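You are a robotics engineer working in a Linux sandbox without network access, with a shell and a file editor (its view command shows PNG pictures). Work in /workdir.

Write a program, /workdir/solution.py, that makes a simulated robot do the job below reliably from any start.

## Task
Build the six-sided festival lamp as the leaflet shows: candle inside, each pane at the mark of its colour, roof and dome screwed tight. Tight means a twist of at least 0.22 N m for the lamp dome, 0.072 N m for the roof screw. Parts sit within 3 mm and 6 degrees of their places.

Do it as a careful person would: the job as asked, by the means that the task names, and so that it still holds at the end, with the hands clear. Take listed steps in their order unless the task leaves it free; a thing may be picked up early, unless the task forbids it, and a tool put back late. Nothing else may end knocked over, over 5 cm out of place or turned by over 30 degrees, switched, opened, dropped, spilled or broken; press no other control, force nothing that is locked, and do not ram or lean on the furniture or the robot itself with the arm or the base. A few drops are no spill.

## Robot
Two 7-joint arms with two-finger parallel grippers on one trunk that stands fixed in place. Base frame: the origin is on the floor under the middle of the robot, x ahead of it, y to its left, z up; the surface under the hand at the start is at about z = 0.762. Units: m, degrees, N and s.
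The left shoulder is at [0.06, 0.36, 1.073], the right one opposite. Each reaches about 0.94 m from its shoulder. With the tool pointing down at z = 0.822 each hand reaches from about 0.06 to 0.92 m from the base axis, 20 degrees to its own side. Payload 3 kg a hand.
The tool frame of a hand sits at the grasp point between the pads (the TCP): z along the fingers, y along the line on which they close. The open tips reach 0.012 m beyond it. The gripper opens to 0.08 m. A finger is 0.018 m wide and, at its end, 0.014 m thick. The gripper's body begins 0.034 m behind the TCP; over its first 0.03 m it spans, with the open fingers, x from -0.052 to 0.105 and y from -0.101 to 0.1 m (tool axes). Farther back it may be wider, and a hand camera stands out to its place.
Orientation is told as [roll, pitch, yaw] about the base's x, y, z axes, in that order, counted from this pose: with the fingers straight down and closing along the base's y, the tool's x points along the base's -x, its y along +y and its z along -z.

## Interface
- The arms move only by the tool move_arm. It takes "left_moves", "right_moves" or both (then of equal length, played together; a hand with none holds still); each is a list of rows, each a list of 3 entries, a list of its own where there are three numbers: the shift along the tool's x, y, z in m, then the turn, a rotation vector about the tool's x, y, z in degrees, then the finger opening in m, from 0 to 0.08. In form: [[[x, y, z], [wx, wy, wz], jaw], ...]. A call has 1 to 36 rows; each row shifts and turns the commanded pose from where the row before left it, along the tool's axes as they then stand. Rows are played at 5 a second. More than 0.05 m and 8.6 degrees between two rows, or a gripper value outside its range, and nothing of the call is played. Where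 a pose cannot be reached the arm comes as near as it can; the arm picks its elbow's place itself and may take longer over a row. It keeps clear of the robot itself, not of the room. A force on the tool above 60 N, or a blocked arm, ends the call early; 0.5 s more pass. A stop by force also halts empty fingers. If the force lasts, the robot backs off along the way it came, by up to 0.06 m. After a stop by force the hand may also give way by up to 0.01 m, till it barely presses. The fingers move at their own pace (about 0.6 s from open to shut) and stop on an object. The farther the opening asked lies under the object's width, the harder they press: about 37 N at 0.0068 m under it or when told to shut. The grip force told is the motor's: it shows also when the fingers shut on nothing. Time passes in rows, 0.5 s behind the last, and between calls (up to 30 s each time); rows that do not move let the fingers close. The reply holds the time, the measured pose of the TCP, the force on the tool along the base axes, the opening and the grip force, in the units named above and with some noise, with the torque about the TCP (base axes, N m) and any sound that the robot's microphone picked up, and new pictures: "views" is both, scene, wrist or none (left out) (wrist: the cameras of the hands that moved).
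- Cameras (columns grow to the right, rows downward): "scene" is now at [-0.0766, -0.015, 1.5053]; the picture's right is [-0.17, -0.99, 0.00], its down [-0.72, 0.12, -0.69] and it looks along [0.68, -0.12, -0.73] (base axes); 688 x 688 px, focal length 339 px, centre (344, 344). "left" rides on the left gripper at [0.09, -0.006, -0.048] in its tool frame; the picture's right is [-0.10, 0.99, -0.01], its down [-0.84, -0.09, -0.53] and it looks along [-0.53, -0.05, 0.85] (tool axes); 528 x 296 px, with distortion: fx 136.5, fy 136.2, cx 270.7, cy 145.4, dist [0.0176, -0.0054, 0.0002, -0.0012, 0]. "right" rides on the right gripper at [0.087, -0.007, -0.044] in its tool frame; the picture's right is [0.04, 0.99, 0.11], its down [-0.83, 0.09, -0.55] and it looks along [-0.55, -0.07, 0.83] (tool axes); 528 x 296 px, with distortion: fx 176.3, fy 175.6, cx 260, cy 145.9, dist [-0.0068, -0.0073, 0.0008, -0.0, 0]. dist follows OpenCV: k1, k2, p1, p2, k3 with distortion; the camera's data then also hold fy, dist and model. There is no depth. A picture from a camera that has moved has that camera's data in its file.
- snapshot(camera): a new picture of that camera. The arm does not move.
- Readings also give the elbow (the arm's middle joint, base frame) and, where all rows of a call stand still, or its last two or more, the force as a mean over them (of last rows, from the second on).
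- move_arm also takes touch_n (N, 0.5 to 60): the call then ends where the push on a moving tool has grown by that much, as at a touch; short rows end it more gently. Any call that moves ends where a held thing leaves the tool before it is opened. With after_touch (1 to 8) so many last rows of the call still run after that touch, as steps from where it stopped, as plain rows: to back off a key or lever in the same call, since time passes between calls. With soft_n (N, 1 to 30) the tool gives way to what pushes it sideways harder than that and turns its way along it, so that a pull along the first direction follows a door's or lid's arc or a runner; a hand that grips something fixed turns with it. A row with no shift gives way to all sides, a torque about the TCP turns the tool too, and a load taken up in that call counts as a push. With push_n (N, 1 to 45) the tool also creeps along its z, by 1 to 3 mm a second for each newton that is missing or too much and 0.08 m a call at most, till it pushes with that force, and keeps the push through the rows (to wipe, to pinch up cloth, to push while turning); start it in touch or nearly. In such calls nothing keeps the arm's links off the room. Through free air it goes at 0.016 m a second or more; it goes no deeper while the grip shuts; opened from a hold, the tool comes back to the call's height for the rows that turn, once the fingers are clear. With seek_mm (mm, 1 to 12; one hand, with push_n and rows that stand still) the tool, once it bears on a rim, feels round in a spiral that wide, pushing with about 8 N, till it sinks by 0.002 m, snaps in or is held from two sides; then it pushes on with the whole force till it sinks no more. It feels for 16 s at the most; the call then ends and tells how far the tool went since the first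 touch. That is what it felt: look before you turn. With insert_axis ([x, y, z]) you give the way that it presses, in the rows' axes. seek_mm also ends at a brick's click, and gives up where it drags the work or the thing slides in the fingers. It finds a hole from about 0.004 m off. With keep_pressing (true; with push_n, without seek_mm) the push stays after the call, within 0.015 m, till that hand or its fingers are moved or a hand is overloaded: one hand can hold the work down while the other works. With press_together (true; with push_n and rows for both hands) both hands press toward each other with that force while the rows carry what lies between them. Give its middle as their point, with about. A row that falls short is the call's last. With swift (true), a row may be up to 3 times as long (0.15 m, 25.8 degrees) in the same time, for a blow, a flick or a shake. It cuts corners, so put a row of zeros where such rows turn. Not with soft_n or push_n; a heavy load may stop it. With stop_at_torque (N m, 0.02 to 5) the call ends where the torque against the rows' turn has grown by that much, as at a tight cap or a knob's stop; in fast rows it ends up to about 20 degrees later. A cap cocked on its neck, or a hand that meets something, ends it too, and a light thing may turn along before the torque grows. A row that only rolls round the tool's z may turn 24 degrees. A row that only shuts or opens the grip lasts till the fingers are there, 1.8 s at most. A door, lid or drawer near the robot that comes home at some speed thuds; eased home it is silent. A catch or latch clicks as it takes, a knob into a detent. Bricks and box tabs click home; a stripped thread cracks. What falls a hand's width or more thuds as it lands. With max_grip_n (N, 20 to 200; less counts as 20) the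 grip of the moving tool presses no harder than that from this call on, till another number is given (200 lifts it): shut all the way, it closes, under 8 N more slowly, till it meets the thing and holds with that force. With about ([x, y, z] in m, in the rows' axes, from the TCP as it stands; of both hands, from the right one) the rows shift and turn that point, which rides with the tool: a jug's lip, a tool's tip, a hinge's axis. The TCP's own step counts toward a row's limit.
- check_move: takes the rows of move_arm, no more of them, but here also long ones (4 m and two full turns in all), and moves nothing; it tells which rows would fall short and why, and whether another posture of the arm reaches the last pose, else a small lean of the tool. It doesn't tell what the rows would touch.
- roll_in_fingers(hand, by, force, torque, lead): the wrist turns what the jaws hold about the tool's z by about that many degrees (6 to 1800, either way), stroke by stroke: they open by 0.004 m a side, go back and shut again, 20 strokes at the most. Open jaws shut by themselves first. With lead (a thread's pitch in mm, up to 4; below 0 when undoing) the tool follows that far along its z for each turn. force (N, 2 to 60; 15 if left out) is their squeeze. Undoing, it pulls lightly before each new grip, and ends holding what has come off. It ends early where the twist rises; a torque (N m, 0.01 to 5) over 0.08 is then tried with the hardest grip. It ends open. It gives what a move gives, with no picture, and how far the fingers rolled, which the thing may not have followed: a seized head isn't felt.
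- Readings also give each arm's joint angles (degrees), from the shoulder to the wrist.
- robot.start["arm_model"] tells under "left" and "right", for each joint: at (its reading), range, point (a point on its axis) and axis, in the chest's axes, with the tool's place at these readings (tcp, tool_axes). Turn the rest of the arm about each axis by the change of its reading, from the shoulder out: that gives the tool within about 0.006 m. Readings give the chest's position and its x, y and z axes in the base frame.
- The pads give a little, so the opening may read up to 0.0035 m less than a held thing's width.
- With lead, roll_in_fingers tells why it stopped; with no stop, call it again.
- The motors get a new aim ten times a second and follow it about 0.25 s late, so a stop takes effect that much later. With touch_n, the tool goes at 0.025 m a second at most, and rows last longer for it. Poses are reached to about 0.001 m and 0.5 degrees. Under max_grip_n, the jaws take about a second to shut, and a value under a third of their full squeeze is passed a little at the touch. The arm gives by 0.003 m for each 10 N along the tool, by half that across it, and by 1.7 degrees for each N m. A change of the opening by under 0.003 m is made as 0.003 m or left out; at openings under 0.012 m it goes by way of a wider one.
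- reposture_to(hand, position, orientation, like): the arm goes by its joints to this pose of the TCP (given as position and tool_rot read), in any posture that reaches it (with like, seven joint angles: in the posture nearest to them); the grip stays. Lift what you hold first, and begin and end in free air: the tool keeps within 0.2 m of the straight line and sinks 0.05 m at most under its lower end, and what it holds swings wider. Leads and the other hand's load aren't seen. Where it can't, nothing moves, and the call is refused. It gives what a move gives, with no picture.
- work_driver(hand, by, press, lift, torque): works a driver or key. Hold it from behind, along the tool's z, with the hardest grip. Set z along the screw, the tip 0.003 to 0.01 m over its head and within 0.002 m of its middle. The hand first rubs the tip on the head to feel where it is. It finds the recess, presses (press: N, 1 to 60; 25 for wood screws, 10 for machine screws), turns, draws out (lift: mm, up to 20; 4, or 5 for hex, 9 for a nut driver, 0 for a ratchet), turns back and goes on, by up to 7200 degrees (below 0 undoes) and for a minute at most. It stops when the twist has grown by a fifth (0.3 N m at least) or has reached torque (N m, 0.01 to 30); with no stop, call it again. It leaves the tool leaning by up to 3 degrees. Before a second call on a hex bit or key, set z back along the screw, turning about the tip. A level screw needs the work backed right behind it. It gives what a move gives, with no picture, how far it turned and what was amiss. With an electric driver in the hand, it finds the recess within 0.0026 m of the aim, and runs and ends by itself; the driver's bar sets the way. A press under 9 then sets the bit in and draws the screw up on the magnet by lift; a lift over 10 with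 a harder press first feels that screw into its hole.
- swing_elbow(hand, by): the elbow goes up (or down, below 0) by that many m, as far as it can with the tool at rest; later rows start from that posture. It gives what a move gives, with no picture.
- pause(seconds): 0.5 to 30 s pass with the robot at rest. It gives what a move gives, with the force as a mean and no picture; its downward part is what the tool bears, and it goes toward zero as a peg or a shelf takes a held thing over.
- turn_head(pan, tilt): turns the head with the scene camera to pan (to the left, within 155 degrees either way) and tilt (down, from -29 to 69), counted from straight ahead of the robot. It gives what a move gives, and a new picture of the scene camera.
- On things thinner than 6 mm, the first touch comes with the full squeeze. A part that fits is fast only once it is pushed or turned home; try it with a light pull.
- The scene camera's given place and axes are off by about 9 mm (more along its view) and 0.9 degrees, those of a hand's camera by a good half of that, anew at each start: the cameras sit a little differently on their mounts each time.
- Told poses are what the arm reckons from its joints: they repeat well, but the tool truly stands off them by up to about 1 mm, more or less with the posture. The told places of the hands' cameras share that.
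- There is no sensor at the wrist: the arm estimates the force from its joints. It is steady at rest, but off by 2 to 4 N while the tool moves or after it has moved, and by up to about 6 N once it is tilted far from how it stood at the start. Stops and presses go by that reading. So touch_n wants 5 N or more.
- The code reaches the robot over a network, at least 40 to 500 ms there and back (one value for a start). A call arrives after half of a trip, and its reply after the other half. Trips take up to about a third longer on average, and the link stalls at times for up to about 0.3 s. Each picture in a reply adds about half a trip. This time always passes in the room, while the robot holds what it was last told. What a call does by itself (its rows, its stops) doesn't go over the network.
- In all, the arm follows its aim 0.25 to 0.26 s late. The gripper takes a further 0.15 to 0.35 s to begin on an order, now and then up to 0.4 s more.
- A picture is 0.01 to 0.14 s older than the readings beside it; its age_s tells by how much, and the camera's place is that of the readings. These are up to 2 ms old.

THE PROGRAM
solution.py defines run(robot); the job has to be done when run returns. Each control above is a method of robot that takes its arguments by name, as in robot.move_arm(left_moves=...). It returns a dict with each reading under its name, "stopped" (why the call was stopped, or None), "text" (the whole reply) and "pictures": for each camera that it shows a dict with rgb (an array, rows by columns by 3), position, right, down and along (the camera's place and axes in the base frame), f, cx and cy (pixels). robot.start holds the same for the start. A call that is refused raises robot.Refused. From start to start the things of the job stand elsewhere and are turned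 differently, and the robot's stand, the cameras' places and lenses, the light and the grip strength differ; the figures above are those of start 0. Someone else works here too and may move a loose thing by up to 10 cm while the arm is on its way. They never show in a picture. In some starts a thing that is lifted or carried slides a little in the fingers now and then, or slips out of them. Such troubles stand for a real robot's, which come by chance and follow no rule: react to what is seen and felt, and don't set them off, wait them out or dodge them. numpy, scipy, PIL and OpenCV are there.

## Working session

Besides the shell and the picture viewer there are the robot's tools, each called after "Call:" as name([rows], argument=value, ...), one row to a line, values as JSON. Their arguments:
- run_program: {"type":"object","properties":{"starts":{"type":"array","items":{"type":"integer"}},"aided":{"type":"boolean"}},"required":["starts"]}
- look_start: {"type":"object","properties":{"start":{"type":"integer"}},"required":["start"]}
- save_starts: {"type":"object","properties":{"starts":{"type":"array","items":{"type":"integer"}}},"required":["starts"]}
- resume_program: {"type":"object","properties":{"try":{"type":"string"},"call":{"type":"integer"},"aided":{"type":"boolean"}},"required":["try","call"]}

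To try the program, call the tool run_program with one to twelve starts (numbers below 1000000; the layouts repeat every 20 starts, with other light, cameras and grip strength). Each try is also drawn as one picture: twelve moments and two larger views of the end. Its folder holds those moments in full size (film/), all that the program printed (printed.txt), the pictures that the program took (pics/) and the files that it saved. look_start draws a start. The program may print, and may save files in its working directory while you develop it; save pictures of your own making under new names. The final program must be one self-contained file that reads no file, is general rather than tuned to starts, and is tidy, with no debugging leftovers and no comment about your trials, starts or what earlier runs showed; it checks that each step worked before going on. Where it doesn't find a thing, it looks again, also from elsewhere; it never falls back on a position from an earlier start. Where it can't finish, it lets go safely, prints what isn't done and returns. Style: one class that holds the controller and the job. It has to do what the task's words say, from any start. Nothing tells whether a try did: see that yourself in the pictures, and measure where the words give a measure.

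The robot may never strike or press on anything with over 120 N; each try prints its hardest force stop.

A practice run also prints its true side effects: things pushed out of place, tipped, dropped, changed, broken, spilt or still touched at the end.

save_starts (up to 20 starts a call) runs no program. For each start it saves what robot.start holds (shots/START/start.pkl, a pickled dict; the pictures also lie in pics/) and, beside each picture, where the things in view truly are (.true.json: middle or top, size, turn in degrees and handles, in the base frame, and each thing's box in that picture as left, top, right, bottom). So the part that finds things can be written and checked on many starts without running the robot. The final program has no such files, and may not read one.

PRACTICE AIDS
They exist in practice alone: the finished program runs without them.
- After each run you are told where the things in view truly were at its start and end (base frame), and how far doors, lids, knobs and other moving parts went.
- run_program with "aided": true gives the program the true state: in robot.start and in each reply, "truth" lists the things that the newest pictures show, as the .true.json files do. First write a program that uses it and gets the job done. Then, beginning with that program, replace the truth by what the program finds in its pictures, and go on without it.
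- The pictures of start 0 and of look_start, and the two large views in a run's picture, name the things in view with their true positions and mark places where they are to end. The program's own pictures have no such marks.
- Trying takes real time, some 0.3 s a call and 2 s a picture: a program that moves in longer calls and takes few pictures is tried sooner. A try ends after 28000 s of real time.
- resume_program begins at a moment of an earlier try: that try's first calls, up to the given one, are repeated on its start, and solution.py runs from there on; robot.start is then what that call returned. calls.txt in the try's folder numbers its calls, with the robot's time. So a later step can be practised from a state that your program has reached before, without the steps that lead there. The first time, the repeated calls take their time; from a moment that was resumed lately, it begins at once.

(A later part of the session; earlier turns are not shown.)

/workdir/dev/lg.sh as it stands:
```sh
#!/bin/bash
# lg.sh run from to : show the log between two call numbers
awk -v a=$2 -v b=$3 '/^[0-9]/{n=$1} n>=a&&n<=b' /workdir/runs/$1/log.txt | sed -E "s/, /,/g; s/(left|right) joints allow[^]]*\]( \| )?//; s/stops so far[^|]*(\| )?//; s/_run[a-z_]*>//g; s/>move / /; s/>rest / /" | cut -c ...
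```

Call:
run_program(starts=[80,84,85,86,87,90,92,93,95,96,97,98])

```text
start 80: the program ran to its end; ended at 1017 s after 433 calls; force stops 0; side effects: none; picture: runs/052_start80/film.png
truly, at the start (base frame, m): blue mosaic pane middle [0.657, 0.068, 0.824], turned -79.0 degrees; red mosaic pane middle [0.497, 0.047, 0.824], turned 12.0 degrees; yellow mosaic pane middle [0.678, 0.166, 0.824], turned 11.0 degrees; blue mosaic pane middle [0.587, 0.046, 0.824], turned 175.0 degrees; red mosaic pane middle [0.588, 0.166, 0.824], turned 153.0 degrees; yellow mosaic pane middle [0.498, 0.167, 0.824], turned -146.0 degrees; battery candle middle [0.552, -0.291, 0.82], turned -55.0 degrees; lamp roof middle [0.513, -0.414, 0.791], turned 21.0 degrees; roof screw middle [0.461, -0.253, 0.788], turned -170.0 degrees; roof screw middle [0.461, -0.283, 0.788], turned -139.0 degrees; lamp dome middle [0.714, -0.333, 0.807], turned -159.0 degrees; electric cross screwdriver middle [0.669, -0.459, 0.931], turned -90.0 degrees; way bar (green end pushed in: it drives in; red: o middle [0.664, -0.459, 0.881], slid to 0.005 (shut -0.005, open 0.005); electric cross screwdriver shaft middle [0.67, -0.459, 0.827], turned to 0.0 degrees (shut 0.0, open 360.0); tool block middle [0.67, -0.459, 0.807], turned -90.0 degrees; lamp frame middle [0.606, -0.124, 0.833], turned -90.0 degrees
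truly, at the end (base frame, m): blue mosaic pane middle [0.551, -0.124, 0.84], turned -91.0 degrees; red mosaic pane middle [0.58, -0.174, 0.84], turned 149.0 degrees; yellow mosaic pane middle [0.581, -0.075, 0.84], turned 29.0 degrees; blue mosaic pane middle [0.666, -0.125, 0.84], turned -91.0 degrees; red mosaic pane middle [0.637, -0.075, 0.84], turned 150.0 degrees; yellow mosaic pane middle [0.636, -0.175, 0.84], turned -151.0 degrees; battery candle middle [0.608, -0.125, 0.836], turned -86.0 degrees; lamp roof middle [0.609, -0.124, 0.907], turned -90.0 degrees; lamp dome middle [0.609, -0.124, 0.934], turned -105.0 degrees; electric cross screwdriver middle [0.672, -0.459, 0.931], turned -91.0 degrees; way bar (green end pushed in: it drives in; red: o middle [0.667, -0.46, 0.881], slid to 0.005 (shut -0.005, open 0.005); electric cross screwdriver shaft middle [0.673, -0.461, 0.827], turned to -3693.8 degrees (shut 0.0, open 360.0); tool block middle [0.673, -0.461, 0.807], turned -90.0 degrees
truly, parts that move: way bar (green end pushed in: it drives in; red: o slides from -5 (shut) to 5 (open) mm: 5 at the start, 5 to 5 on the way, 5 at the end; electric cross screwdriver shaft turns from 0 (shut) to 360 (open) degrees: 0 at the start, -3693.8 to 0 on the way, -3693.8 at the end
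[433] The lamp is built.
[433] sim 1017s real 1570s

start 84: the program ran to its end; ended at 1030 s after 420 calls; force stops 0; side effects: none; picture: runs/052_start84/film.png
truly, at the start (base frame, m): blue mosaic pane middle [0.586, 0.159, 0.843], turned 144.0 degrees; red mosaic pane middle [0.384, 0.167, 0.843], turned -94.0 degrees; yellow mosaic pane middle [0.471, 0.061, 0.843], turned -78.0 degrees; blue mosaic pane middle [0.401, 0.048, 0.843], turned -156.0 degrees; red mosaic pane middle [0.491, 0.164, 0.843], turned -10.0 degrees; yellow mosaic pane middle [0.581, 0.039, 0.843], turned -31.0 degrees; battery candle middle [0.451, -0.268, 0.839], turned 19.0 degrees; lamp roof middle [0.39, -0.375, 0.81], turned 60.0 degrees; roof screw middle [0.352, -0.25, 0.807], turned -93.0 degrees; roof screw middle [0.35, -0.28, 0.807], turned -170.0 degrees; lamp dome middle [0.606, -0.35, 0.826], turned 10.0 degrees; electric cross screwdriver middle [0.55, -0.465, 0.95], turned -93.0 degrees; way bar (green end pushed in: it drives in; red: o middle [0.546, -0.465, 0.9], slid to 0.005 (shut -0.005, open 0.005); lamp frame middle [0.503, -0.127, 0.852], turned -93.0 degrees; electric cross screwdriver shaft middle [0.551, -0.465, 0.846], turned to 0.0 degrees (shut 0.0, open 360.0); lamp board middle [0.483, -0.126, 0.795], turned -93.0 degrees
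truly, at the end (base frame, m): blue mosaic pane middle [0.559, -0.13, 0.859], turned 87.0 degrees; red mosaic pane middle [0.534, -0.08, 0.859], turned -33.0 degrees; yellow mosaic pane middle [0.477, -0.076, 0.859], turned -153.0 degrees; blue mosaic pane middle [0.445, -0.125, 0.859], turned 87.0 degrees; red mosaic pane middle [0.47, -0.176, 0.859], turned 147.0 degrees; yellow mosaic pane middle [0.529, -0.179, 0.859], turned -153.0 degrees; battery candle middle [0.502, -0.127, 0.855], turned 19.0 degrees; lamp roof middle [0.501, -0.128, 0.926], turned 87.0 degrees; lamp dome middle [0.501, -0.128, 0.952], turned 72.0 degrees; electric cross screwdriver middle [0.554, -0.466, 0.95], turned -94.0 degrees; way bar (green end pushed in: it drives in; red: o middle [0.548, -0.465, 0.9], slid to 0.005 (shut -0.005, open 0.005); tool block middle [0.551, -0.465, 0.826], turned -93.0 degrees
truly, parts that move: way bar (green end pushed in: it drives in; red: o slides from -5 (shut) to 5 (open) mm: 5 at the start, 5 to 5 on the way, 5 at the end; electric cross screwdriver shaft turns from 0 (shut) to 360 (open) degrees: 0 at the start, -3658 to 0 on the way, -3658 at the end
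[420] The lamp is built.
[420] sim 1030s real 1591s

start 85: the program ran to its end; ended at 1057 s after 476 calls; force stops 0; side effects: none; picture: runs/052_start85/film.png
truly, at the start (base frame, m): yellow mosaic pane middle [0.52, 0.245, 0.841], turned 152.0 degrees; red mosaic pane middle [0.375, 0.226, 0.841], turned -177.0 degrees; blue mosaic pane middle [0.349, 0.117, 0.841], turned 108.0 degrees; yellow mosaic pane middle [0.434, 0.216, 0.841], turned 39.0 degrees; red mosaic pane middle [0.432, 0.108, 0.841], turned -1.0 degrees; blue mosaic pane middle [0.531, 0.127, 0.841], turned 96.0 degrees; battery candle middle [0.465, -0.174, 0.837], turned -39.0 degrees; lamp roof middle [0.424, -0.357, 0.807], turned 75.0 degrees; roof screw middle [0.354, -0.198, 0.804], turned 113.0 degrees; lamp dome middle [0.569, -0.227, 0.824], turned -16.0 degrees; electric cross screwdriver middle [0.576, -0.389, 0.948], turned -86.0 degrees; way bar (green end pushed in: it drives in; red: o middle [0.571, -0.39, 0.897], slid to 0.005 (shut -0.005, open 0.005); tool block middle [0.577, -0.389, 0.824], turned -86.0 degrees; lamp frame middle [0.489, -0.059, 0.85], turned -86.0 degrees; lamp board middle [0.47, -0.06, 0.793], turned -86.0 degrees; festival lamp leaflet middle [0.791, -0.016, 0.918], turned -91.0 degrees
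truly, at the end (base frame, m): yellow mosaic pane middle [0.408, -0.121, 0.857], turned -142.0 degrees; red mosaic pane middle [0.386, -0.174, 0.857], turned -82.0 degrees; blue mosaic pane middle [0.464, -0.113, 0.857], turned 158.0 degrees; yellow mosaic pane middle [0.478, -0.212, 0.857], turned 38.0 degrees; red mosaic pane middle [0.499, -0.158, 0.857], turned -82.0 degrees; blue mosaic pane middle [0.421, -0.219, 0.857], turned 158.0 degrees; lamp roof middle [0.443, -0.166, 0.923], turned -142.0 degrees; roof screw middle [0.391, -0.207, 0.912], turned 77.0 degrees; lamp dome middle [0.443, -0.166, 0.95], turned 73.0 degrees; electric cross screwdriver middle [0.581, -0.407, 0.948], turned -77.0 degrees; way bar (green end pushed in: it drives in; red: o middle [0.576, -0.409, 0.897], slid to 0.005 (shut -0.005, open 0.005); tool block middle [0.58, -0.409, 0.824], turned -77.0 degrees
truly, parts that move: way bar (green end pushed in: it drives in; red: o slides from -5 (shut) to 5 (open) mm: 5 at the start, 5 to 5 on the way, 5 at the end; electric cross screwdriver shaft turns from 0 (shut) to 360 (open) degrees: -0 at the start, -3869 to -0 on the way, -3869 at the end
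[410] Trouble with the dome: the roof isn't where it was seen
[476] The lamp is built.
[476] sim 1057s real 1647s

start 86: the program ran to its end; ended at 1062 s after 431 calls; force stops 0; side effects: none; picture: runs/052_start86/film.png
truly, at the start (base frame, m): blue mosaic pane middle [0.692, 0.124, 0.802], turned 74.0 degrees; red mosaic pane middle [0.622, 0.13, 0.802], turned 172.0 degrees; yellow mosaic pane middle [0.527, 0.014, 0.802], turned -10.0 degrees; blue mosaic pane middle [0.607, 0.013, 0.802], turned -12.0 degrees; red mosaic pane middle [0.686, 0.005, 0.802], turned 170.0 degrees; yellow mosaic pane middle [0.543, 0.136, 0.802], turned 12.0 degrees; battery candle middle [0.54, -0.289, 0.798], turned -174.0 degrees; lamp roof middle [0.517, -0.487, 0.769], turned 172.0 degrees; lamp dome middle [0.714, -0.321, 0.785], turned -99.0 degrees; electric cross screwdriver middle [0.679, -0.455, 0.909], turned -94.0 degrees; way bar (green end pushed in: it drives in; red: o middle [0.675, -0.456, 0.858], slid to 0.005 (shut -0.005, open 0.005); tool block middle [0.681, -0.458, 0.785], turned -93.0 degrees; lamp frame middle [0.63, -0.153, 0.811], turned -92.0 degrees; lamp board middle [0.61, -0.159, 0.754], turned -93.0 degrees
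truly, at the end (base frame, m): blue mosaic pane middle [0.574, -0.15, 0.818], turned -93.0 degrees; red mosaic pane middle [0.662, -0.104, 0.818], turned -33.0 degrees; yellow mosaic pane middle [0.606, -0.101, 0.818], turned -152.0 degrees; blue mosaic pane middle [0.689, -0.155, 0.818], turned 87.0 degrees; red mosaic pane middle [0.601, -0.2, 0.818], turned -33.0 degrees; yellow mosaic pane middle [0.657, -0.203, 0.818], turned 27.0 degrees; battery candle middle [0.631, -0.152, 0.814], turned 156.0 degrees; lamp roof middle [0.631, -0.153, 0.885], turned 87.0 degrees; lamp dome middle [0.631, -0.153, 0.911], turned -137.0 degrees; electric cross screwdriver middle [0.682, -0.455, 0.909], turned -94.0 degrees; way bar (green end pushed in: it drives in; red: o middle [0.677, -0.456, 0.859], slid to 0.005 (shut -0.005, open 0.005); electric cross screwdriver shaft middle [0.682, -0.457, 0.805], turned to -3619.1 degrees (shut 0.0, open 360.0); tool block middle [0.681, -0.458, 0.785], turned -93.0 degrees
truly, parts that move: way bar (green end pushed in: it drives in; red: o slides from -5 (shut) to 5 (open) mm: 5 at the start, 5 to 5 on the way, 5 at the end; electric cross screwdriver shaft turns from 0 (shut) to 360 (open) degrees: 0.1 at the start, -3619.1 to 0.1 on the way, -3619.1 at the end
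[284] Trouble with starting screw 1: the fingers missed the screw
[431] The lamp is built.
[431] sim 1062s real 1710s

start 87: the program ran to its end; ended at 1108 s after 464 calls; force stops 0; side effects: none; picture: runs/052_start87/film.png
truly, at the start (base frame, m): yellow mosaic pane middle [0.557, 0.105, 0.863], turned -161.0 degrees; red mosaic pane middle [0.465, -0.013, 0.863], turned 157.0 degrees; blue mosaic pane middle [0.66, 0.103, 0.863], turned 84.0 degrees; yellow mosaic pane middle [0.562, -0.01, 0.863], turned 4.0 degrees; red mosaic pane middle [0.456, 0.087, 0.863], turned 92.0 degrees; blue mosaic pane middle [0.625, -0.002, 0.863], turned -93.0 degrees; battery candle middle [0.482, -0.341, 0.859], turned 1.0 degrees; lamp roof middle [0.452, -0.489, 0.829], turned -127.0 degrees; lamp dome middle [0.642, -0.401, 0.846], turned 117.0 degrees; electric cross screwdriver middle [0.628, -0.523, 0.97], turned -91.0 degrees; way bar (green end pushed in: it drives in; red: o middle [0.623, -0.522, 0.919], slid to 0.005 (shut -0.005, open 0.005); lamp frame middle [0.57, -0.185, 0.872], turned -91.0 degrees; lamp board middle [0.55, -0.185, 0.815], turned -91.0 degrees; electric cross screwdriver shaft middle [0.627, -0.521, 0.866], turned to 0.0 degrees (shut 0.0, open 360.0); tool block middle [0.627, -0.521, 0.846], turned -91.0 degrees; festival lamp leaflet middle [0.864, -0.119, 0.943], turned -86.0 degrees
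truly, at the end (base frame, m): yellow mosaic pane middle [0.516, -0.182, 0.879], turned 88.0 degrees; red mosaic pane middle [0.602, -0.136, 0.879], turned -32.0 degrees; blue mosaic pane middle [0.546, -0.134, 0.879], turned 28.0 degrees; yellow mosaic pane middle [0.629, -0.186, 0.879], turned 88.0 degrees; red mosaic pane middle [0.542, -0.232, 0.879], turned 148.0 degrees; blue mosaic pane middle [0.599, -0.235, 0.879], turned 28.0 degrees; battery candle middle [0.572, -0.184, 0.875], turned -30.0 degrees; lamp roof middle [0.573, -0.184, 0.945], turned -92.0 degrees; lamp dome middle [0.573, -0.184, 0.972], turned -137.0 degrees; electric cross screwdriver middle [0.63, -0.519, 0.97], turned -91.0 degrees; way bar (green end pushed in: it drives in; red: o middle [0.624, -0.52, 0.919], slid to 0.005 (shut -0.005, open 0.005); electric cross screwdriver shaft middle [0.627, -0.52, 0.866], turned to -3720.2 degrees (shut 0.0, open 360.0); tool block middle [0.627, -0.521, 0.846], turned -91.0 degrees
truly, parts that move: way bar (green end pushed in: it drives in; red: o slides from -5 (shut) to 5 (open) mm: 5 at the start, 5 to 5 on the way, 5 at the end; electric cross screwdriver shaft turns from 0 (shut) to 360 (open) degrees: 0 at the start, -3720.2 to 0 on the way, -3720.2 at the end
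[304] Trouble with starting screw 2: the screw isn't where it was seen
[464] The lamp is built.
[464] sim 1108s real 1618s

start 90: the program ran to its end; ended at 1025 s after 464 calls; force stops 1, the hardest at 60 N; side effects: none; picture: runs/052_start90/film.png
truly, at the start (base frame, m): yellow mosaic pane middle [0.615, 0.291, 0.786], turned 11.0 degrees; blue mosaic pane middle [0.7, 0.167, 0.786], turned 177.0 degrees; red mosaic pane middle [0.684, 0.29, 0.786], turned -12.0 degrees; yellow mosaic pane middle [0.622, 0.165, 0.786], turned 169.0 degrees; blue mosaic pane middle [0.52, 0.168, 0.786], turned -10.0 degrees; red mosaic pane middle [0.53, 0.287, 0.786], turned 14.0 degrees; battery candle middle [0.557, -0.171, 0.782], turned 11.0 degrees; lamp roof middle [0.551, -0.279, 0.752], turned 164.0 degrees; roof screw middle [0.483, -0.132, 0.749], turned 165.0 degrees; roof screw middle [0.483, -0.162, 0.749], turned 24.0 degrees; lamp dome middle [0.662, -0.207, 0.769], turned -108.0 degrees; electric cross screwdriver middle [0.691, -0.339, 0.893], turned -90.0 degrees; way bar (green end pushed in: it drives in; red: o middle [0.687, -0.339, 0.842], slid to 0.005 (shut -0.005, open 0.005); electric cross screwdriver shaft middle [0.692, -0.338, 0.789], turned to -0.0 degrees (shut 0.0, open 360.0); tool block middle [0.692, -0.338, 0.769], turned -90.0 degrees; lamp frame middle [0.629, -0.003, 0.795], turned -90.0 degrees
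truly, at the end (base frame, m): yellow mosaic pane middle [0.687, -0.001, 0.802], turned 91.0 degrees; blue mosaic pane middle [0.603, -0.052, 0.802], turned 150.0 degrees; red mosaic pane middle [0.66, -0.051, 0.802], turned -149.0 degrees; yellow mosaic pane middle [0.573, -0.002, 0.802], turned 91.0 degrees; blue mosaic pane middle [0.658, 0.048, 0.802], turned -29.0 degrees; red mosaic pane middle [0.602, 0.048, 0.802], turned -149.0 degrees; battery candle middle [0.631, -0.001, 0.798], turned 15.0 degrees; lamp roof middle [0.631, -0.001, 0.868], turned -89.0 degrees; lamp dome middle [0.631, -0.001, 0.895], turned 16.0 degrees; electric cross screwdriver middle [0.69, -0.335, 0.893], turned -90.0 degrees
truly, parts that move: way bar (green end pushed in: it drives in; red: o slides from -5 (shut) to 5 (open) mm: 5 at the start, 5 to 5 on the way, 5 at the end; electric cross screwdriver shaft turns from 0 (shut) to 360 (open) degrees: -0 at the start, -3715.6 to -0 on the way, -3715.6 at the end
[41] Trouble with the candle: the right arm was stopped: stopped in row 6 (right hand): the held thing left the tool; the commanded pose is now the measured one
[43] Trouble with the candle: the candle slipped out of the fingers
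[464] The lamp is built.
[464] sim 1025s real 1592s

start 92: the program ran to its end; ended at 967 s after 417 calls; force stops 0; side effects: none; picture: runs/052_start92/film.png
truly, at the start (base frame, m): red mosaic pane middle [0.519, 0.252, 0.843], turned -96.0 degrees; blue mosaic pane middle [0.626, 0.245, 0.843], turned -94.0 degrees; yellow mosaic pane middle [0.437, 0.139, 0.843], turned -179.0 degrees; red mosaic pane middle [0.596, 0.123, 0.843], turned -178.0 degrees; blue mosaic pane middle [0.527, 0.132, 0.843], turned -94.0 degrees; yellow mosaic pane middle [0.458, 0.251, 0.843], turned 159.0 degrees; battery candle middle [0.41, -0.219, 0.839], turned -40.0 degrees; lamp roof middle [0.397, -0.339, 0.81], turned -168.0 degrees; lamp dome middle [0.611, -0.237, 0.826], turned -77.0 degrees; electric cross screwdriver middle [0.577, -0.336, 0.95], turned -94.0 degrees; way bar (green end pushed in: it drives in; red: o middle [0.57, -0.336, 0.9], slid to 0.005 (shut -0.005, open 0.005); tool block middle [0.574, -0.338, 0.826], turned -94.0 degrees; lamp frame middle [0.534, -0.031, 0.852], turned -94.0 degrees; lamp board middle [0.514, -0.037, 0.795], turned -94.0 degrees; festival lamp leaflet middle [0.825, -0.133, 0.922], turned -91.0 degrees
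truly, at the end (base frame, m): red mosaic pane middle [0.592, -0.035, 0.859], turned -95.0 degrees; blue mosaic pane middle [0.567, 0.016, 0.859], turned -34.0 degrees; yellow mosaic pane middle [0.51, 0.021, 0.859], turned 26.0 degrees; red mosaic pane middle [0.478, -0.027, 0.859], turned 85.0 degrees; blue mosaic pane middle [0.503, -0.078, 0.859], turned -35.0 degrees; yellow mosaic pane middle [0.56, -0.083, 0.859], turned -155.0 degrees; battery candle middle [0.535, -0.032, 0.855], turned -40.0 degrees; lamp roof middle [0.535, -0.031, 0.926], turned 85.0 degrees; roof screw middle [0.54, 0.035, 0.915], turned -93.0 degrees; lamp dome middle [0.535, -0.031, 0.952], turned 70.0 degrees; electric cross screwdriver middle [0.575, -0.335, 0.95], turned -94.0 degrees; way bar (green end pushed in: it drives in; red: o middle [0.569, -0.336, 0.9], slid to 0.005 (shut -0.005, open 0.005)
truly, parts that move: way bar (green end pushed in: it drives in; red: o slides from -5 (shut) to 5 (open) mm: 5 at the start, 5 to 5 on the way, 5 at the end; electric cross screwdriver shaft turns from 0 (shut) to 360 (open) degrees: 0.1 at the start, -3713 to 0.1 on the way, -3713 at the end
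[417] The lamp is built.
[417] sim 967s real 1330s

start 93: the program ran to its end; ended at 1079 s after 443 calls; force stops 0; side effects: none; picture: runs/052_start93/film.png
truly, at the start (base frame, m): yellow mosaic pane middle [0.474, 0.273, 0.866], turned 24.0 degrees; blue mosaic pane middle [0.384, 0.136, 0.866], turned 32.0 degrees; red mosaic pane middle [0.382, 0.262, 0.866], turned -161.0 degrees; yellow mosaic pane middle [0.473, 0.145, 0.866], turned -12.0 degrees; blue mosaic pane middle [0.563, 0.154, 0.866], turned -146.0 degrees; red mosaic pane middle [0.569, 0.266, 0.866], turned 169.0 degrees; battery candle middle [0.434, -0.182, 0.862], turned -148.0 degrees; lamp roof middle [0.394, -0.328, 0.832], turned 148.0 degrees; roof screw middle [0.378, -0.166, 0.829], turned -84.0 degrees; roof screw middle [0.381, -0.196, 0.829], turned -84.0 degrees; lamp dome middle [0.628, -0.224, 0.849], turned -99.0 degrees; electric cross screwdriver middle [0.606, -0.35, 0.973], turned -84.0 degrees; way bar (green end pushed in: it drives in; red: o middle [0.602, -0.35, 0.922], slid to 0.005 (shut -0.005, open 0.005); tool block middle [0.607, -0.35, 0.849], turned -84.0 degrees; lamp frame middle [0.51, -0.023, 0.875], turned -84.0 degrees; lamp board middle [0.49, -0.024, 0.818], turned -84.0 degrees
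truly, at the end (base frame, m): yellow mosaic pane middle [0.568, -0.018, 0.882], turned 94.0 degrees; blue mosaic pane middle [0.487, -0.074, 0.882], turned 155.0 degrees; red mosaic pane middle [0.478, 0.025, 0.882], turned 34.0 degrees; yellow mosaic pane middle [0.453, -0.027, 0.882], turned -85.0 degrees; blue mosaic pane middle [0.535, 0.03, 0.882], turned -26.0 degrees; red mosaic pane middle [0.543, -0.069, 0.882], turned 34.0 degrees; battery candle middle [0.511, -0.022, 0.878], turned -160.0 degrees; lamp roof middle [0.511, -0.022, 0.948], turned 94.0 degrees; lamp dome middle [0.511, -0.022, 0.975], turned -41.0 degrees; electric cross screwdriver middle [0.606, -0.348, 0.973], turned -84.0 degrees; way bar (green end pushed in: it drives in; red: o middle [0.602, -0.349, 0.922], slid to 0.005 (shut -0.005, open 0.005); electric cross screwdriver shaft middle [0.607, -0.349, 0.869], turned to -3725.2 degrees (shut 0.0, open 360.0); tool block middle [0.608, -0.349, 0.849], turned -84.0 degrees
truly, parts that move: way bar (green end pushed in: it drives in; red: o slides from -5 (shut) to 5 (open) mm: 5 at the start, 5 to 5 on the way, 5 at the end; electric cross screwdriver shaft turns from 0 (shut) to 360 (open) degrees: 0 at the start, -3725.2 to 0 on the way, -3725.2 at the end
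[41] Trouble with the candle: the right arm was stopped: stopped in row 7 (right hand): the held thing left the tool; the commanded pose is now the measured one
[43] Trouble with the candle: the candle slipped out of the fingers
[58] Trouble with the candle: the right arm was stopped: stopped in row 7 (right hand): the held thing left the tool; the commanded pose is now the measured one
[60] Trouble with the candle: the candle slipped out of the fingers
[443] The lamp is built.
[443] sim 1079s real 1642s

start 95: the program ran to its end; ended at 1256 s after 522 calls; force stops 0; side effects: none; picture: runs/052_start95/film.png
truly, at the start (base frame, m): blue mosaic pane middle [0.518, 0.327, 0.777], turned -163.0 degrees; red mosaic pane middle [0.421, 0.196, 0.777], turned -86.0 degrees; yellow mosaic pane middle [0.35, 0.189, 0.777], turned -147.0 degrees; blue mosaic pane middle [0.354, 0.308, 0.777], turned 173.0 degrees; red mosaic pane middle [0.501, 0.212, 0.777], turned 151.0 degrees; yellow mosaic pane middle [0.428, 0.318, 0.777], turned 167.0 degrees; battery candle middle [0.422, -0.117, 0.773], turned 170.0 degrees; lamp roof middle [0.376, -0.301, 0.743], turned 64.0 degrees; lamp dome middle [0.576, -0.162, 0.76], turned 55.0 degrees; electric cross screwdriver middle [0.573, -0.296, 0.884], turned -84.0 degrees; way bar (green end pushed in: it drives in; red: o middle [0.569, -0.297, 0.833], slid to 0.005 (shut -0.005, open 0.005); electric cross screwdriver shaft middle [0.574, -0.296, 0.78], turned to 0.0 degrees (shut 0.0, open 360.0); festival lamp leaflet middle [0.743, 0.153, 0.844], turned -83.0 degrees; tool block middle [0.575, -0.296, 0.76], turned -84.0 degrees; lamp frame middle [0.477, 0.031, 0.786], turned -84.0 degrees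; lamp board middle [0.457, 0.029, 0.729], turned -84.0 degrees
truly, at the end (base frame, m): blue mosaic pane middle [0.534, 0.035, 0.793], turned -86.0 degrees; red mosaic pane middle [0.502, 0.083, 0.793], turned -26.0 degrees; yellow mosaic pane middle [0.445, 0.079, 0.793], turned -146.0 degrees; blue mosaic pane middle [0.419, 0.027, 0.793], turned 94.0 degrees; red mosaic pane middle [0.452, -0.02, 0.793], turned 154.0 degrees; yellow mosaic pane middle [0.509, -0.016, 0.793], turned -146.0 degrees; battery candle middle [0.476, 0.032, 0.789], turned 137.0 degrees; lamp roof middle [0.477, 0.032, 0.859], turned 95.0 degrees; roof screw middle [0.482, -0.034, 0.848], turned -135.0 degrees; roof screw middle [0.472, 0.097, 0.848], turned -77.0 degrees; lamp dome middle [0.477, 0.032, 0.886], turned 109.0 degrees
truly, parts that move: way bar (green end pushed in: it drives in; red: o slides from -5 (shut) to 5 (open) mm: 5 at the start, 5 to 5 on the way, 5 at the end; electric cross screwdriver shaft turns from 0 (shut) to 360 (open) degrees: 0 at the start, -3759.4 to 0 on the way, -3759.4 at the end
[255] Trouble with the roof: the roof slipped out of the fingers
[327] Trouble with starting screw 2: the screw isn't where it was seen
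[352] Trouble with starting screw 2: the screw slipped out of the fingers
[522] The lamp is built.
[522] sim 1256s real 1903s

start 96: the program ran to its end; ended at 244 s after 111 calls; force stops 0; side effects: none; picture: runs/052_start96/film.png
truly, at the start (base frame, m): yellow mosaic pane middle [0.549, 0.206, 0.846], turned 18.0 degrees; blue mosaic pane middle [0.622, 0.205, 0.846], turned -178.0 degrees; red mosaic pane middle [0.532, 0.319, 0.846], turned -167.0 degrees; yellow mosaic pane middle [0.442, 0.315, 0.846], turned 148.0 degrees; blue mosaic pane middle [0.636, 0.325, 0.846], turned 14.0 degrees; red mosaic pane middle [0.447, 0.195, 0.846], turned -162.0 degrees; battery candle middle [0.493, -0.146, 0.842], turned 56.0 degrees; lamp roof middle [0.483, -0.281, 0.813], turned -122.0 degrees; lamp dome middle [0.598, -0.138, 0.829], turned 2.0 degrees; electric cross screwdriver middle [0.641, -0.303, 0.953], turned -88.0 degrees; way bar (green end pushed in: it drives in; red: o middle [0.637, -0.303, 0.903], slid to 0.005 (shut -0.005, open 0.005); electric cross screwdriver shaft middle [0.642, -0.302, 0.849], turned to -0.0 degrees (shut 0.0, open 360.0); tool block middle [0.642, -0.302, 0.829], turned -88.0 degrees; lamp frame middle [0.564, 0.03, 0.855], turned -88.0 degrees; lamp board middle [0.544, 0.029, 0.798], turned -88.0 degrees; festival lamp leaflet middle [0.845, -0.018, 0.925], turned -90.0 degrees
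truly, at the end (base frame, m): yellow mosaic pane middle [0.55, 0.225, 0.836], turned 2.0 degrees; blue mosaic pane middle [0.622, 0.205, 0.846], turned -178.0 degrees; red mosaic pane middle [0.532, 0.319, 0.846], turned -167.0 degrees; yellow mosaic pane middle [0.507, 0.027, 0.862], turned 92.0 degrees; blue mosaic pane middle [0.636, 0.325, 0.846], turned 14.0 degrees; red mosaic pane middle [0.447, 0.195, 0.846], turned -162.0 degrees; battery candle middle [0.565, 0.029, 0.858], turned 59.0 degrees; lamp roof middle [0.483, -0.281, 0.813], turned -122.0 degrees; lamp dome middle [0.598, -0.138, 0.829], turned 2.0 degrees; electric cross screwdriver middle [0.641, -0.303, 0.953], turned -88.0 degrees
truly, parts that move: way bar (green end pushed in: it drives in; red: o slides from -5 (shut) to 5 (open) mm: 5 at the start, 5 to 5 on the way, 5 at the end; electric cross screwdriver shaft turns from 0 (shut) to 360 (open) degrees: -0 at the start, -0 to -0 on the way, -0 at the end
[97] Trouble with pane 2: the yellow pane slipped out of the fingers
[104] Trouble with pane 2: there is no room for the left hand at the yellow pane
[105] Trouble with pane 2: there is no room for the left hand at the yellow pane
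[106] Trouble with pane 2: there is no room for the left hand at the yellow pane
[107] Trouble with pane 2: there is no room for the left hand at the yellow pane
[108] Trouble with pane 2: there is no room for the left hand at the yellow pane
[109] Trouble with pane 2: there is no room for the left hand at the yellow pane
[110] Trouble with pane 2: there is no room for the left hand at the yellow pane
[111] Not done: pane 2, pane 3, pane 4, pane 5, pane 6, checking the frame, the roof, starting screw 1, starting screw 2, tightening screw 1, tightening screw 2, putting the screwdriver back, the dome, tightening the dome, checking the dome
[111] sim 244s real 299s

start 97: the program ran to its end; ended at 1119 s after 546 calls; force stops 0; side effects: none; picture: runs/052_start97/film.png
truly, at the start (base frame, m): yellow mosaic pane middle [0.494, 0.114, 0.797], turned -90.0 degrees; red mosaic pane middle [0.563, 0.225, 0.797], turned 105.0 degrees; blue mosaic pane middle [0.505, 0.235, 0.797], turned -171.0 degrees; yellow mosaic pane middle [0.658, 0.23, 0.797], turned -168.0 degrees; red mosaic pane middle [0.677, 0.107, 0.8], turned -90.0 degrees; blue mosaic pane middle [0.584, 0.114, 0.797], turned -90.0 degrees; battery candle middle [0.547, -0.223, 0.793], turned -54.0 degrees; lamp roof middle [0.49, -0.361, 0.763], turned -62.0 degrees; roof screw middle [0.434, -0.211, 0.751], turned 119.0 degrees; lamp dome middle [0.699, -0.254, 0.78], turned -68.0 degrees; electric cross screwdriver middle [0.617, -0.376, 0.904], turned -125.0 degrees; way bar (green end pushed in: it drives in; red: o middle [0.614, -0.373, 0.853], slid to 0.005 (shut -0.005, open 0.005); electric cross screwdriver shaft middle [0.619, -0.377, 0.8], turned to -0.0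 degrees (shut 0.0, open 360.0); tool block middle [0.62, -0.376, 0.78], turned -99.0 degrees; lamp frame middle [0.597, -0.054, 0.806], turned -94.0 degrees; lamp board middle [0.584, -0.057, 0.749], turned -90.0 degrees
truly, at the end (base frame, m): yellow mosaic pane middle [0.656, -0.059, 0.813], turned -95.0 degrees; red mosaic pane middle [0.567, -0.101, 0.813], turned 145.0 degrees; blue mosaic pane middle [0.575, -0.002, 0.813], turned -155.0 degrees; yellow mosaic pane middle [0.542, -0.05, 0.813], turned 85.0 degrees; red mosaic pane middle [0.631, -0.007, 0.813], turned 145.0 degrees; blue mosaic pane middle [0.623, -0.106, 0.813], turned -155.0 degrees; battery candle middle [0.598, -0.054, 0.809], turned -85.0 degrees; lamp roof middle [0.599, -0.055, 0.879], turned 85.0 degrees; lamp dome middle [0.599, -0.055, 0.906], turned 11.0 degrees; electric cross screwdriver middle [0.622, -0.374, 0.904], turned -123.0 degrees; way bar (green end pushed in: it drives in; red: o middle [0.617, -0.372, 0.853], slid to 0.005 (shut -0.005, open 0.005)
truly, parts that move: way bar (green end pushed in: it drives in; red: o slides from -5 (shut) to 5 (open) mm: 5 at the start, 5 to 5 on the way, 5 at the end; electric cross screwdriver shaft turns from 0 (shut) to 360 (open) degrees: -0 at the start, -3652.5 to -0 on the way, -3652.5 at the end
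[154] Trouble with pane 4: the red pane slipped out of the fingers
[372] Trouble with the roof: the roof doesn't go into its place
[546] The lamp is built.
[546] sim 1119s real 1713s

start 98: the program ran to its end; ended at 1282 s after 630 calls; force stops 0; side effects: none; picture: runs/052_start98/film.png
truly, at the start (base frame, m): yellow mosaic pane middle [0.656, 0.266, 0.817], turned 34.0 degrees; red mosaic pane middle [0.462, 0.123, 0.817], turned 108.0 degrees; blue mosaic pane middle [0.55, 0.258, 0.817], turned 88.0 degrees; yellow mosaic pane middle [0.638, 0.152, 0.817], turned 100.0 degrees; red mosaic pane middle [0.566, 0.145, 0.817], turned -172.0 degrees; blue mosaic pane middle [0.491, 0.264, 0.817], turned -98.0 degrees; battery candle middle [0.497, -0.191, 0.813], turned 19.0 degrees; lamp roof middle [0.476, -0.303, 0.783], turned 87.0 degrees; roof screw middle [0.423, -0.142, 0.771], turned 57.0 degrees; lamp dome middle [0.66, -0.197, 0.8], turned 46.0 degrees; electric cross screwdriver middle [0.653, -0.324, 0.924], turned -90.0 degrees; way bar (green end pushed in: it drives in; red: o middle [0.647, -0.325, 0.873], slid to 0.005 (shut -0.005, open 0.005); electric cross screwdriver shaft middle [0.651, -0.326, 0.82], turned to 0.1 degrees (shut 0.0, open 360.0); tool block middle [0.651, -0.326, 0.8], turned -90.0 degrees; lamp frame middle [0.587, -0.015, 0.826], turned -89.0 degrees; lamp board middle [0.567, -0.024, 0.769], turned -90.0 degrees
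truly, at the end (base frame, m): yellow mosaic pane middle [0.53, -0.016, 0.833], turned -90.0 degrees; red mosaic pane middle [0.56, -0.065, 0.833], turned 151.0 degrees; blue mosaic pane middle [0.559, 0.035, 0.833], turned 31.0 degrees; yellow mosaic pane middle [0.644, -0.014, 0.833], turned 91.0 degrees; red mosaic pane middle [0.615, 0.035, 0.833], turned -29.0 degrees; blue mosaic pane middle [0.616, -0.064, 0.833], turned 31.0 degrees; battery candle middle [0.588, -0.015, 0.829], turned 18.0 degrees; lamp roof middle [0.588, -0.015, 0.899], turned 91.0 degrees; roof screw middle [0.587, 0.052, 0.888], turned -70.0 degrees; lamp dome middle [0.588, -0.015, 0.926], turned 169.0 degrees; electric cross screwdriver middle [0.651, -0.328, 0.924], turned -90.0 degrees
truly, parts that move: way bar (green end pushed in: it drives in; red: o slides from -5 (shut) to 5 (open) mm: 5 at the start, 5 to 5 on the way, 5 at the end; electric cross screwdriver shaft turns from 0 (shut) to 360 (open) degrees: 0.1 at the start, -3706.6 to 0.1 on the way, -3706.6 at the end
[397] Trouble with starting screw 2: the screw doesn't go into its place
[478] Trouble with starting screw 2: the screw doesn't go into its place
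[630] The lamp is built.
[630] sim 1282s real 1801s
```

```bash
cd /workdir && ls runs | tail -15 && wc -l src/*.py && cat dev/sh.sh
```

```text
050_start15
050_start2
050_start6
052_start80
052_start84
052_start85
052_start86
052_start87
052_start90
052_start92
052_start93
052_start95
052_start96
052_start97
052_start98
  117 src/10_head.py
   91 src/20_models.py
  199 src/30_see.py
  135 src/35_find.py
  159 src/50_move.py
  185 src/60_look.py
  171 src/70_handle.py
  234 src/80_job.py
 1291 total
#!/bin/bash
# short log
/workdir/dev/lg.sh $1 $2 $3 ${4:-200} | grep -v "travel \[.*w[0-9.]* *$" | sed -E 's/ Mz [-0-9.]*//; s/[a-z_>]*picture (.*) F \[[^]]*\]/\1/; s/ [a-z_]*>[a-z_]*>([a-z_]*>[a-z_]*) / \1 /; s/stopped in row ([0-9]*) \([a-z ]*\):/r\1/' | awk '!/ check /|| c++<3'
```

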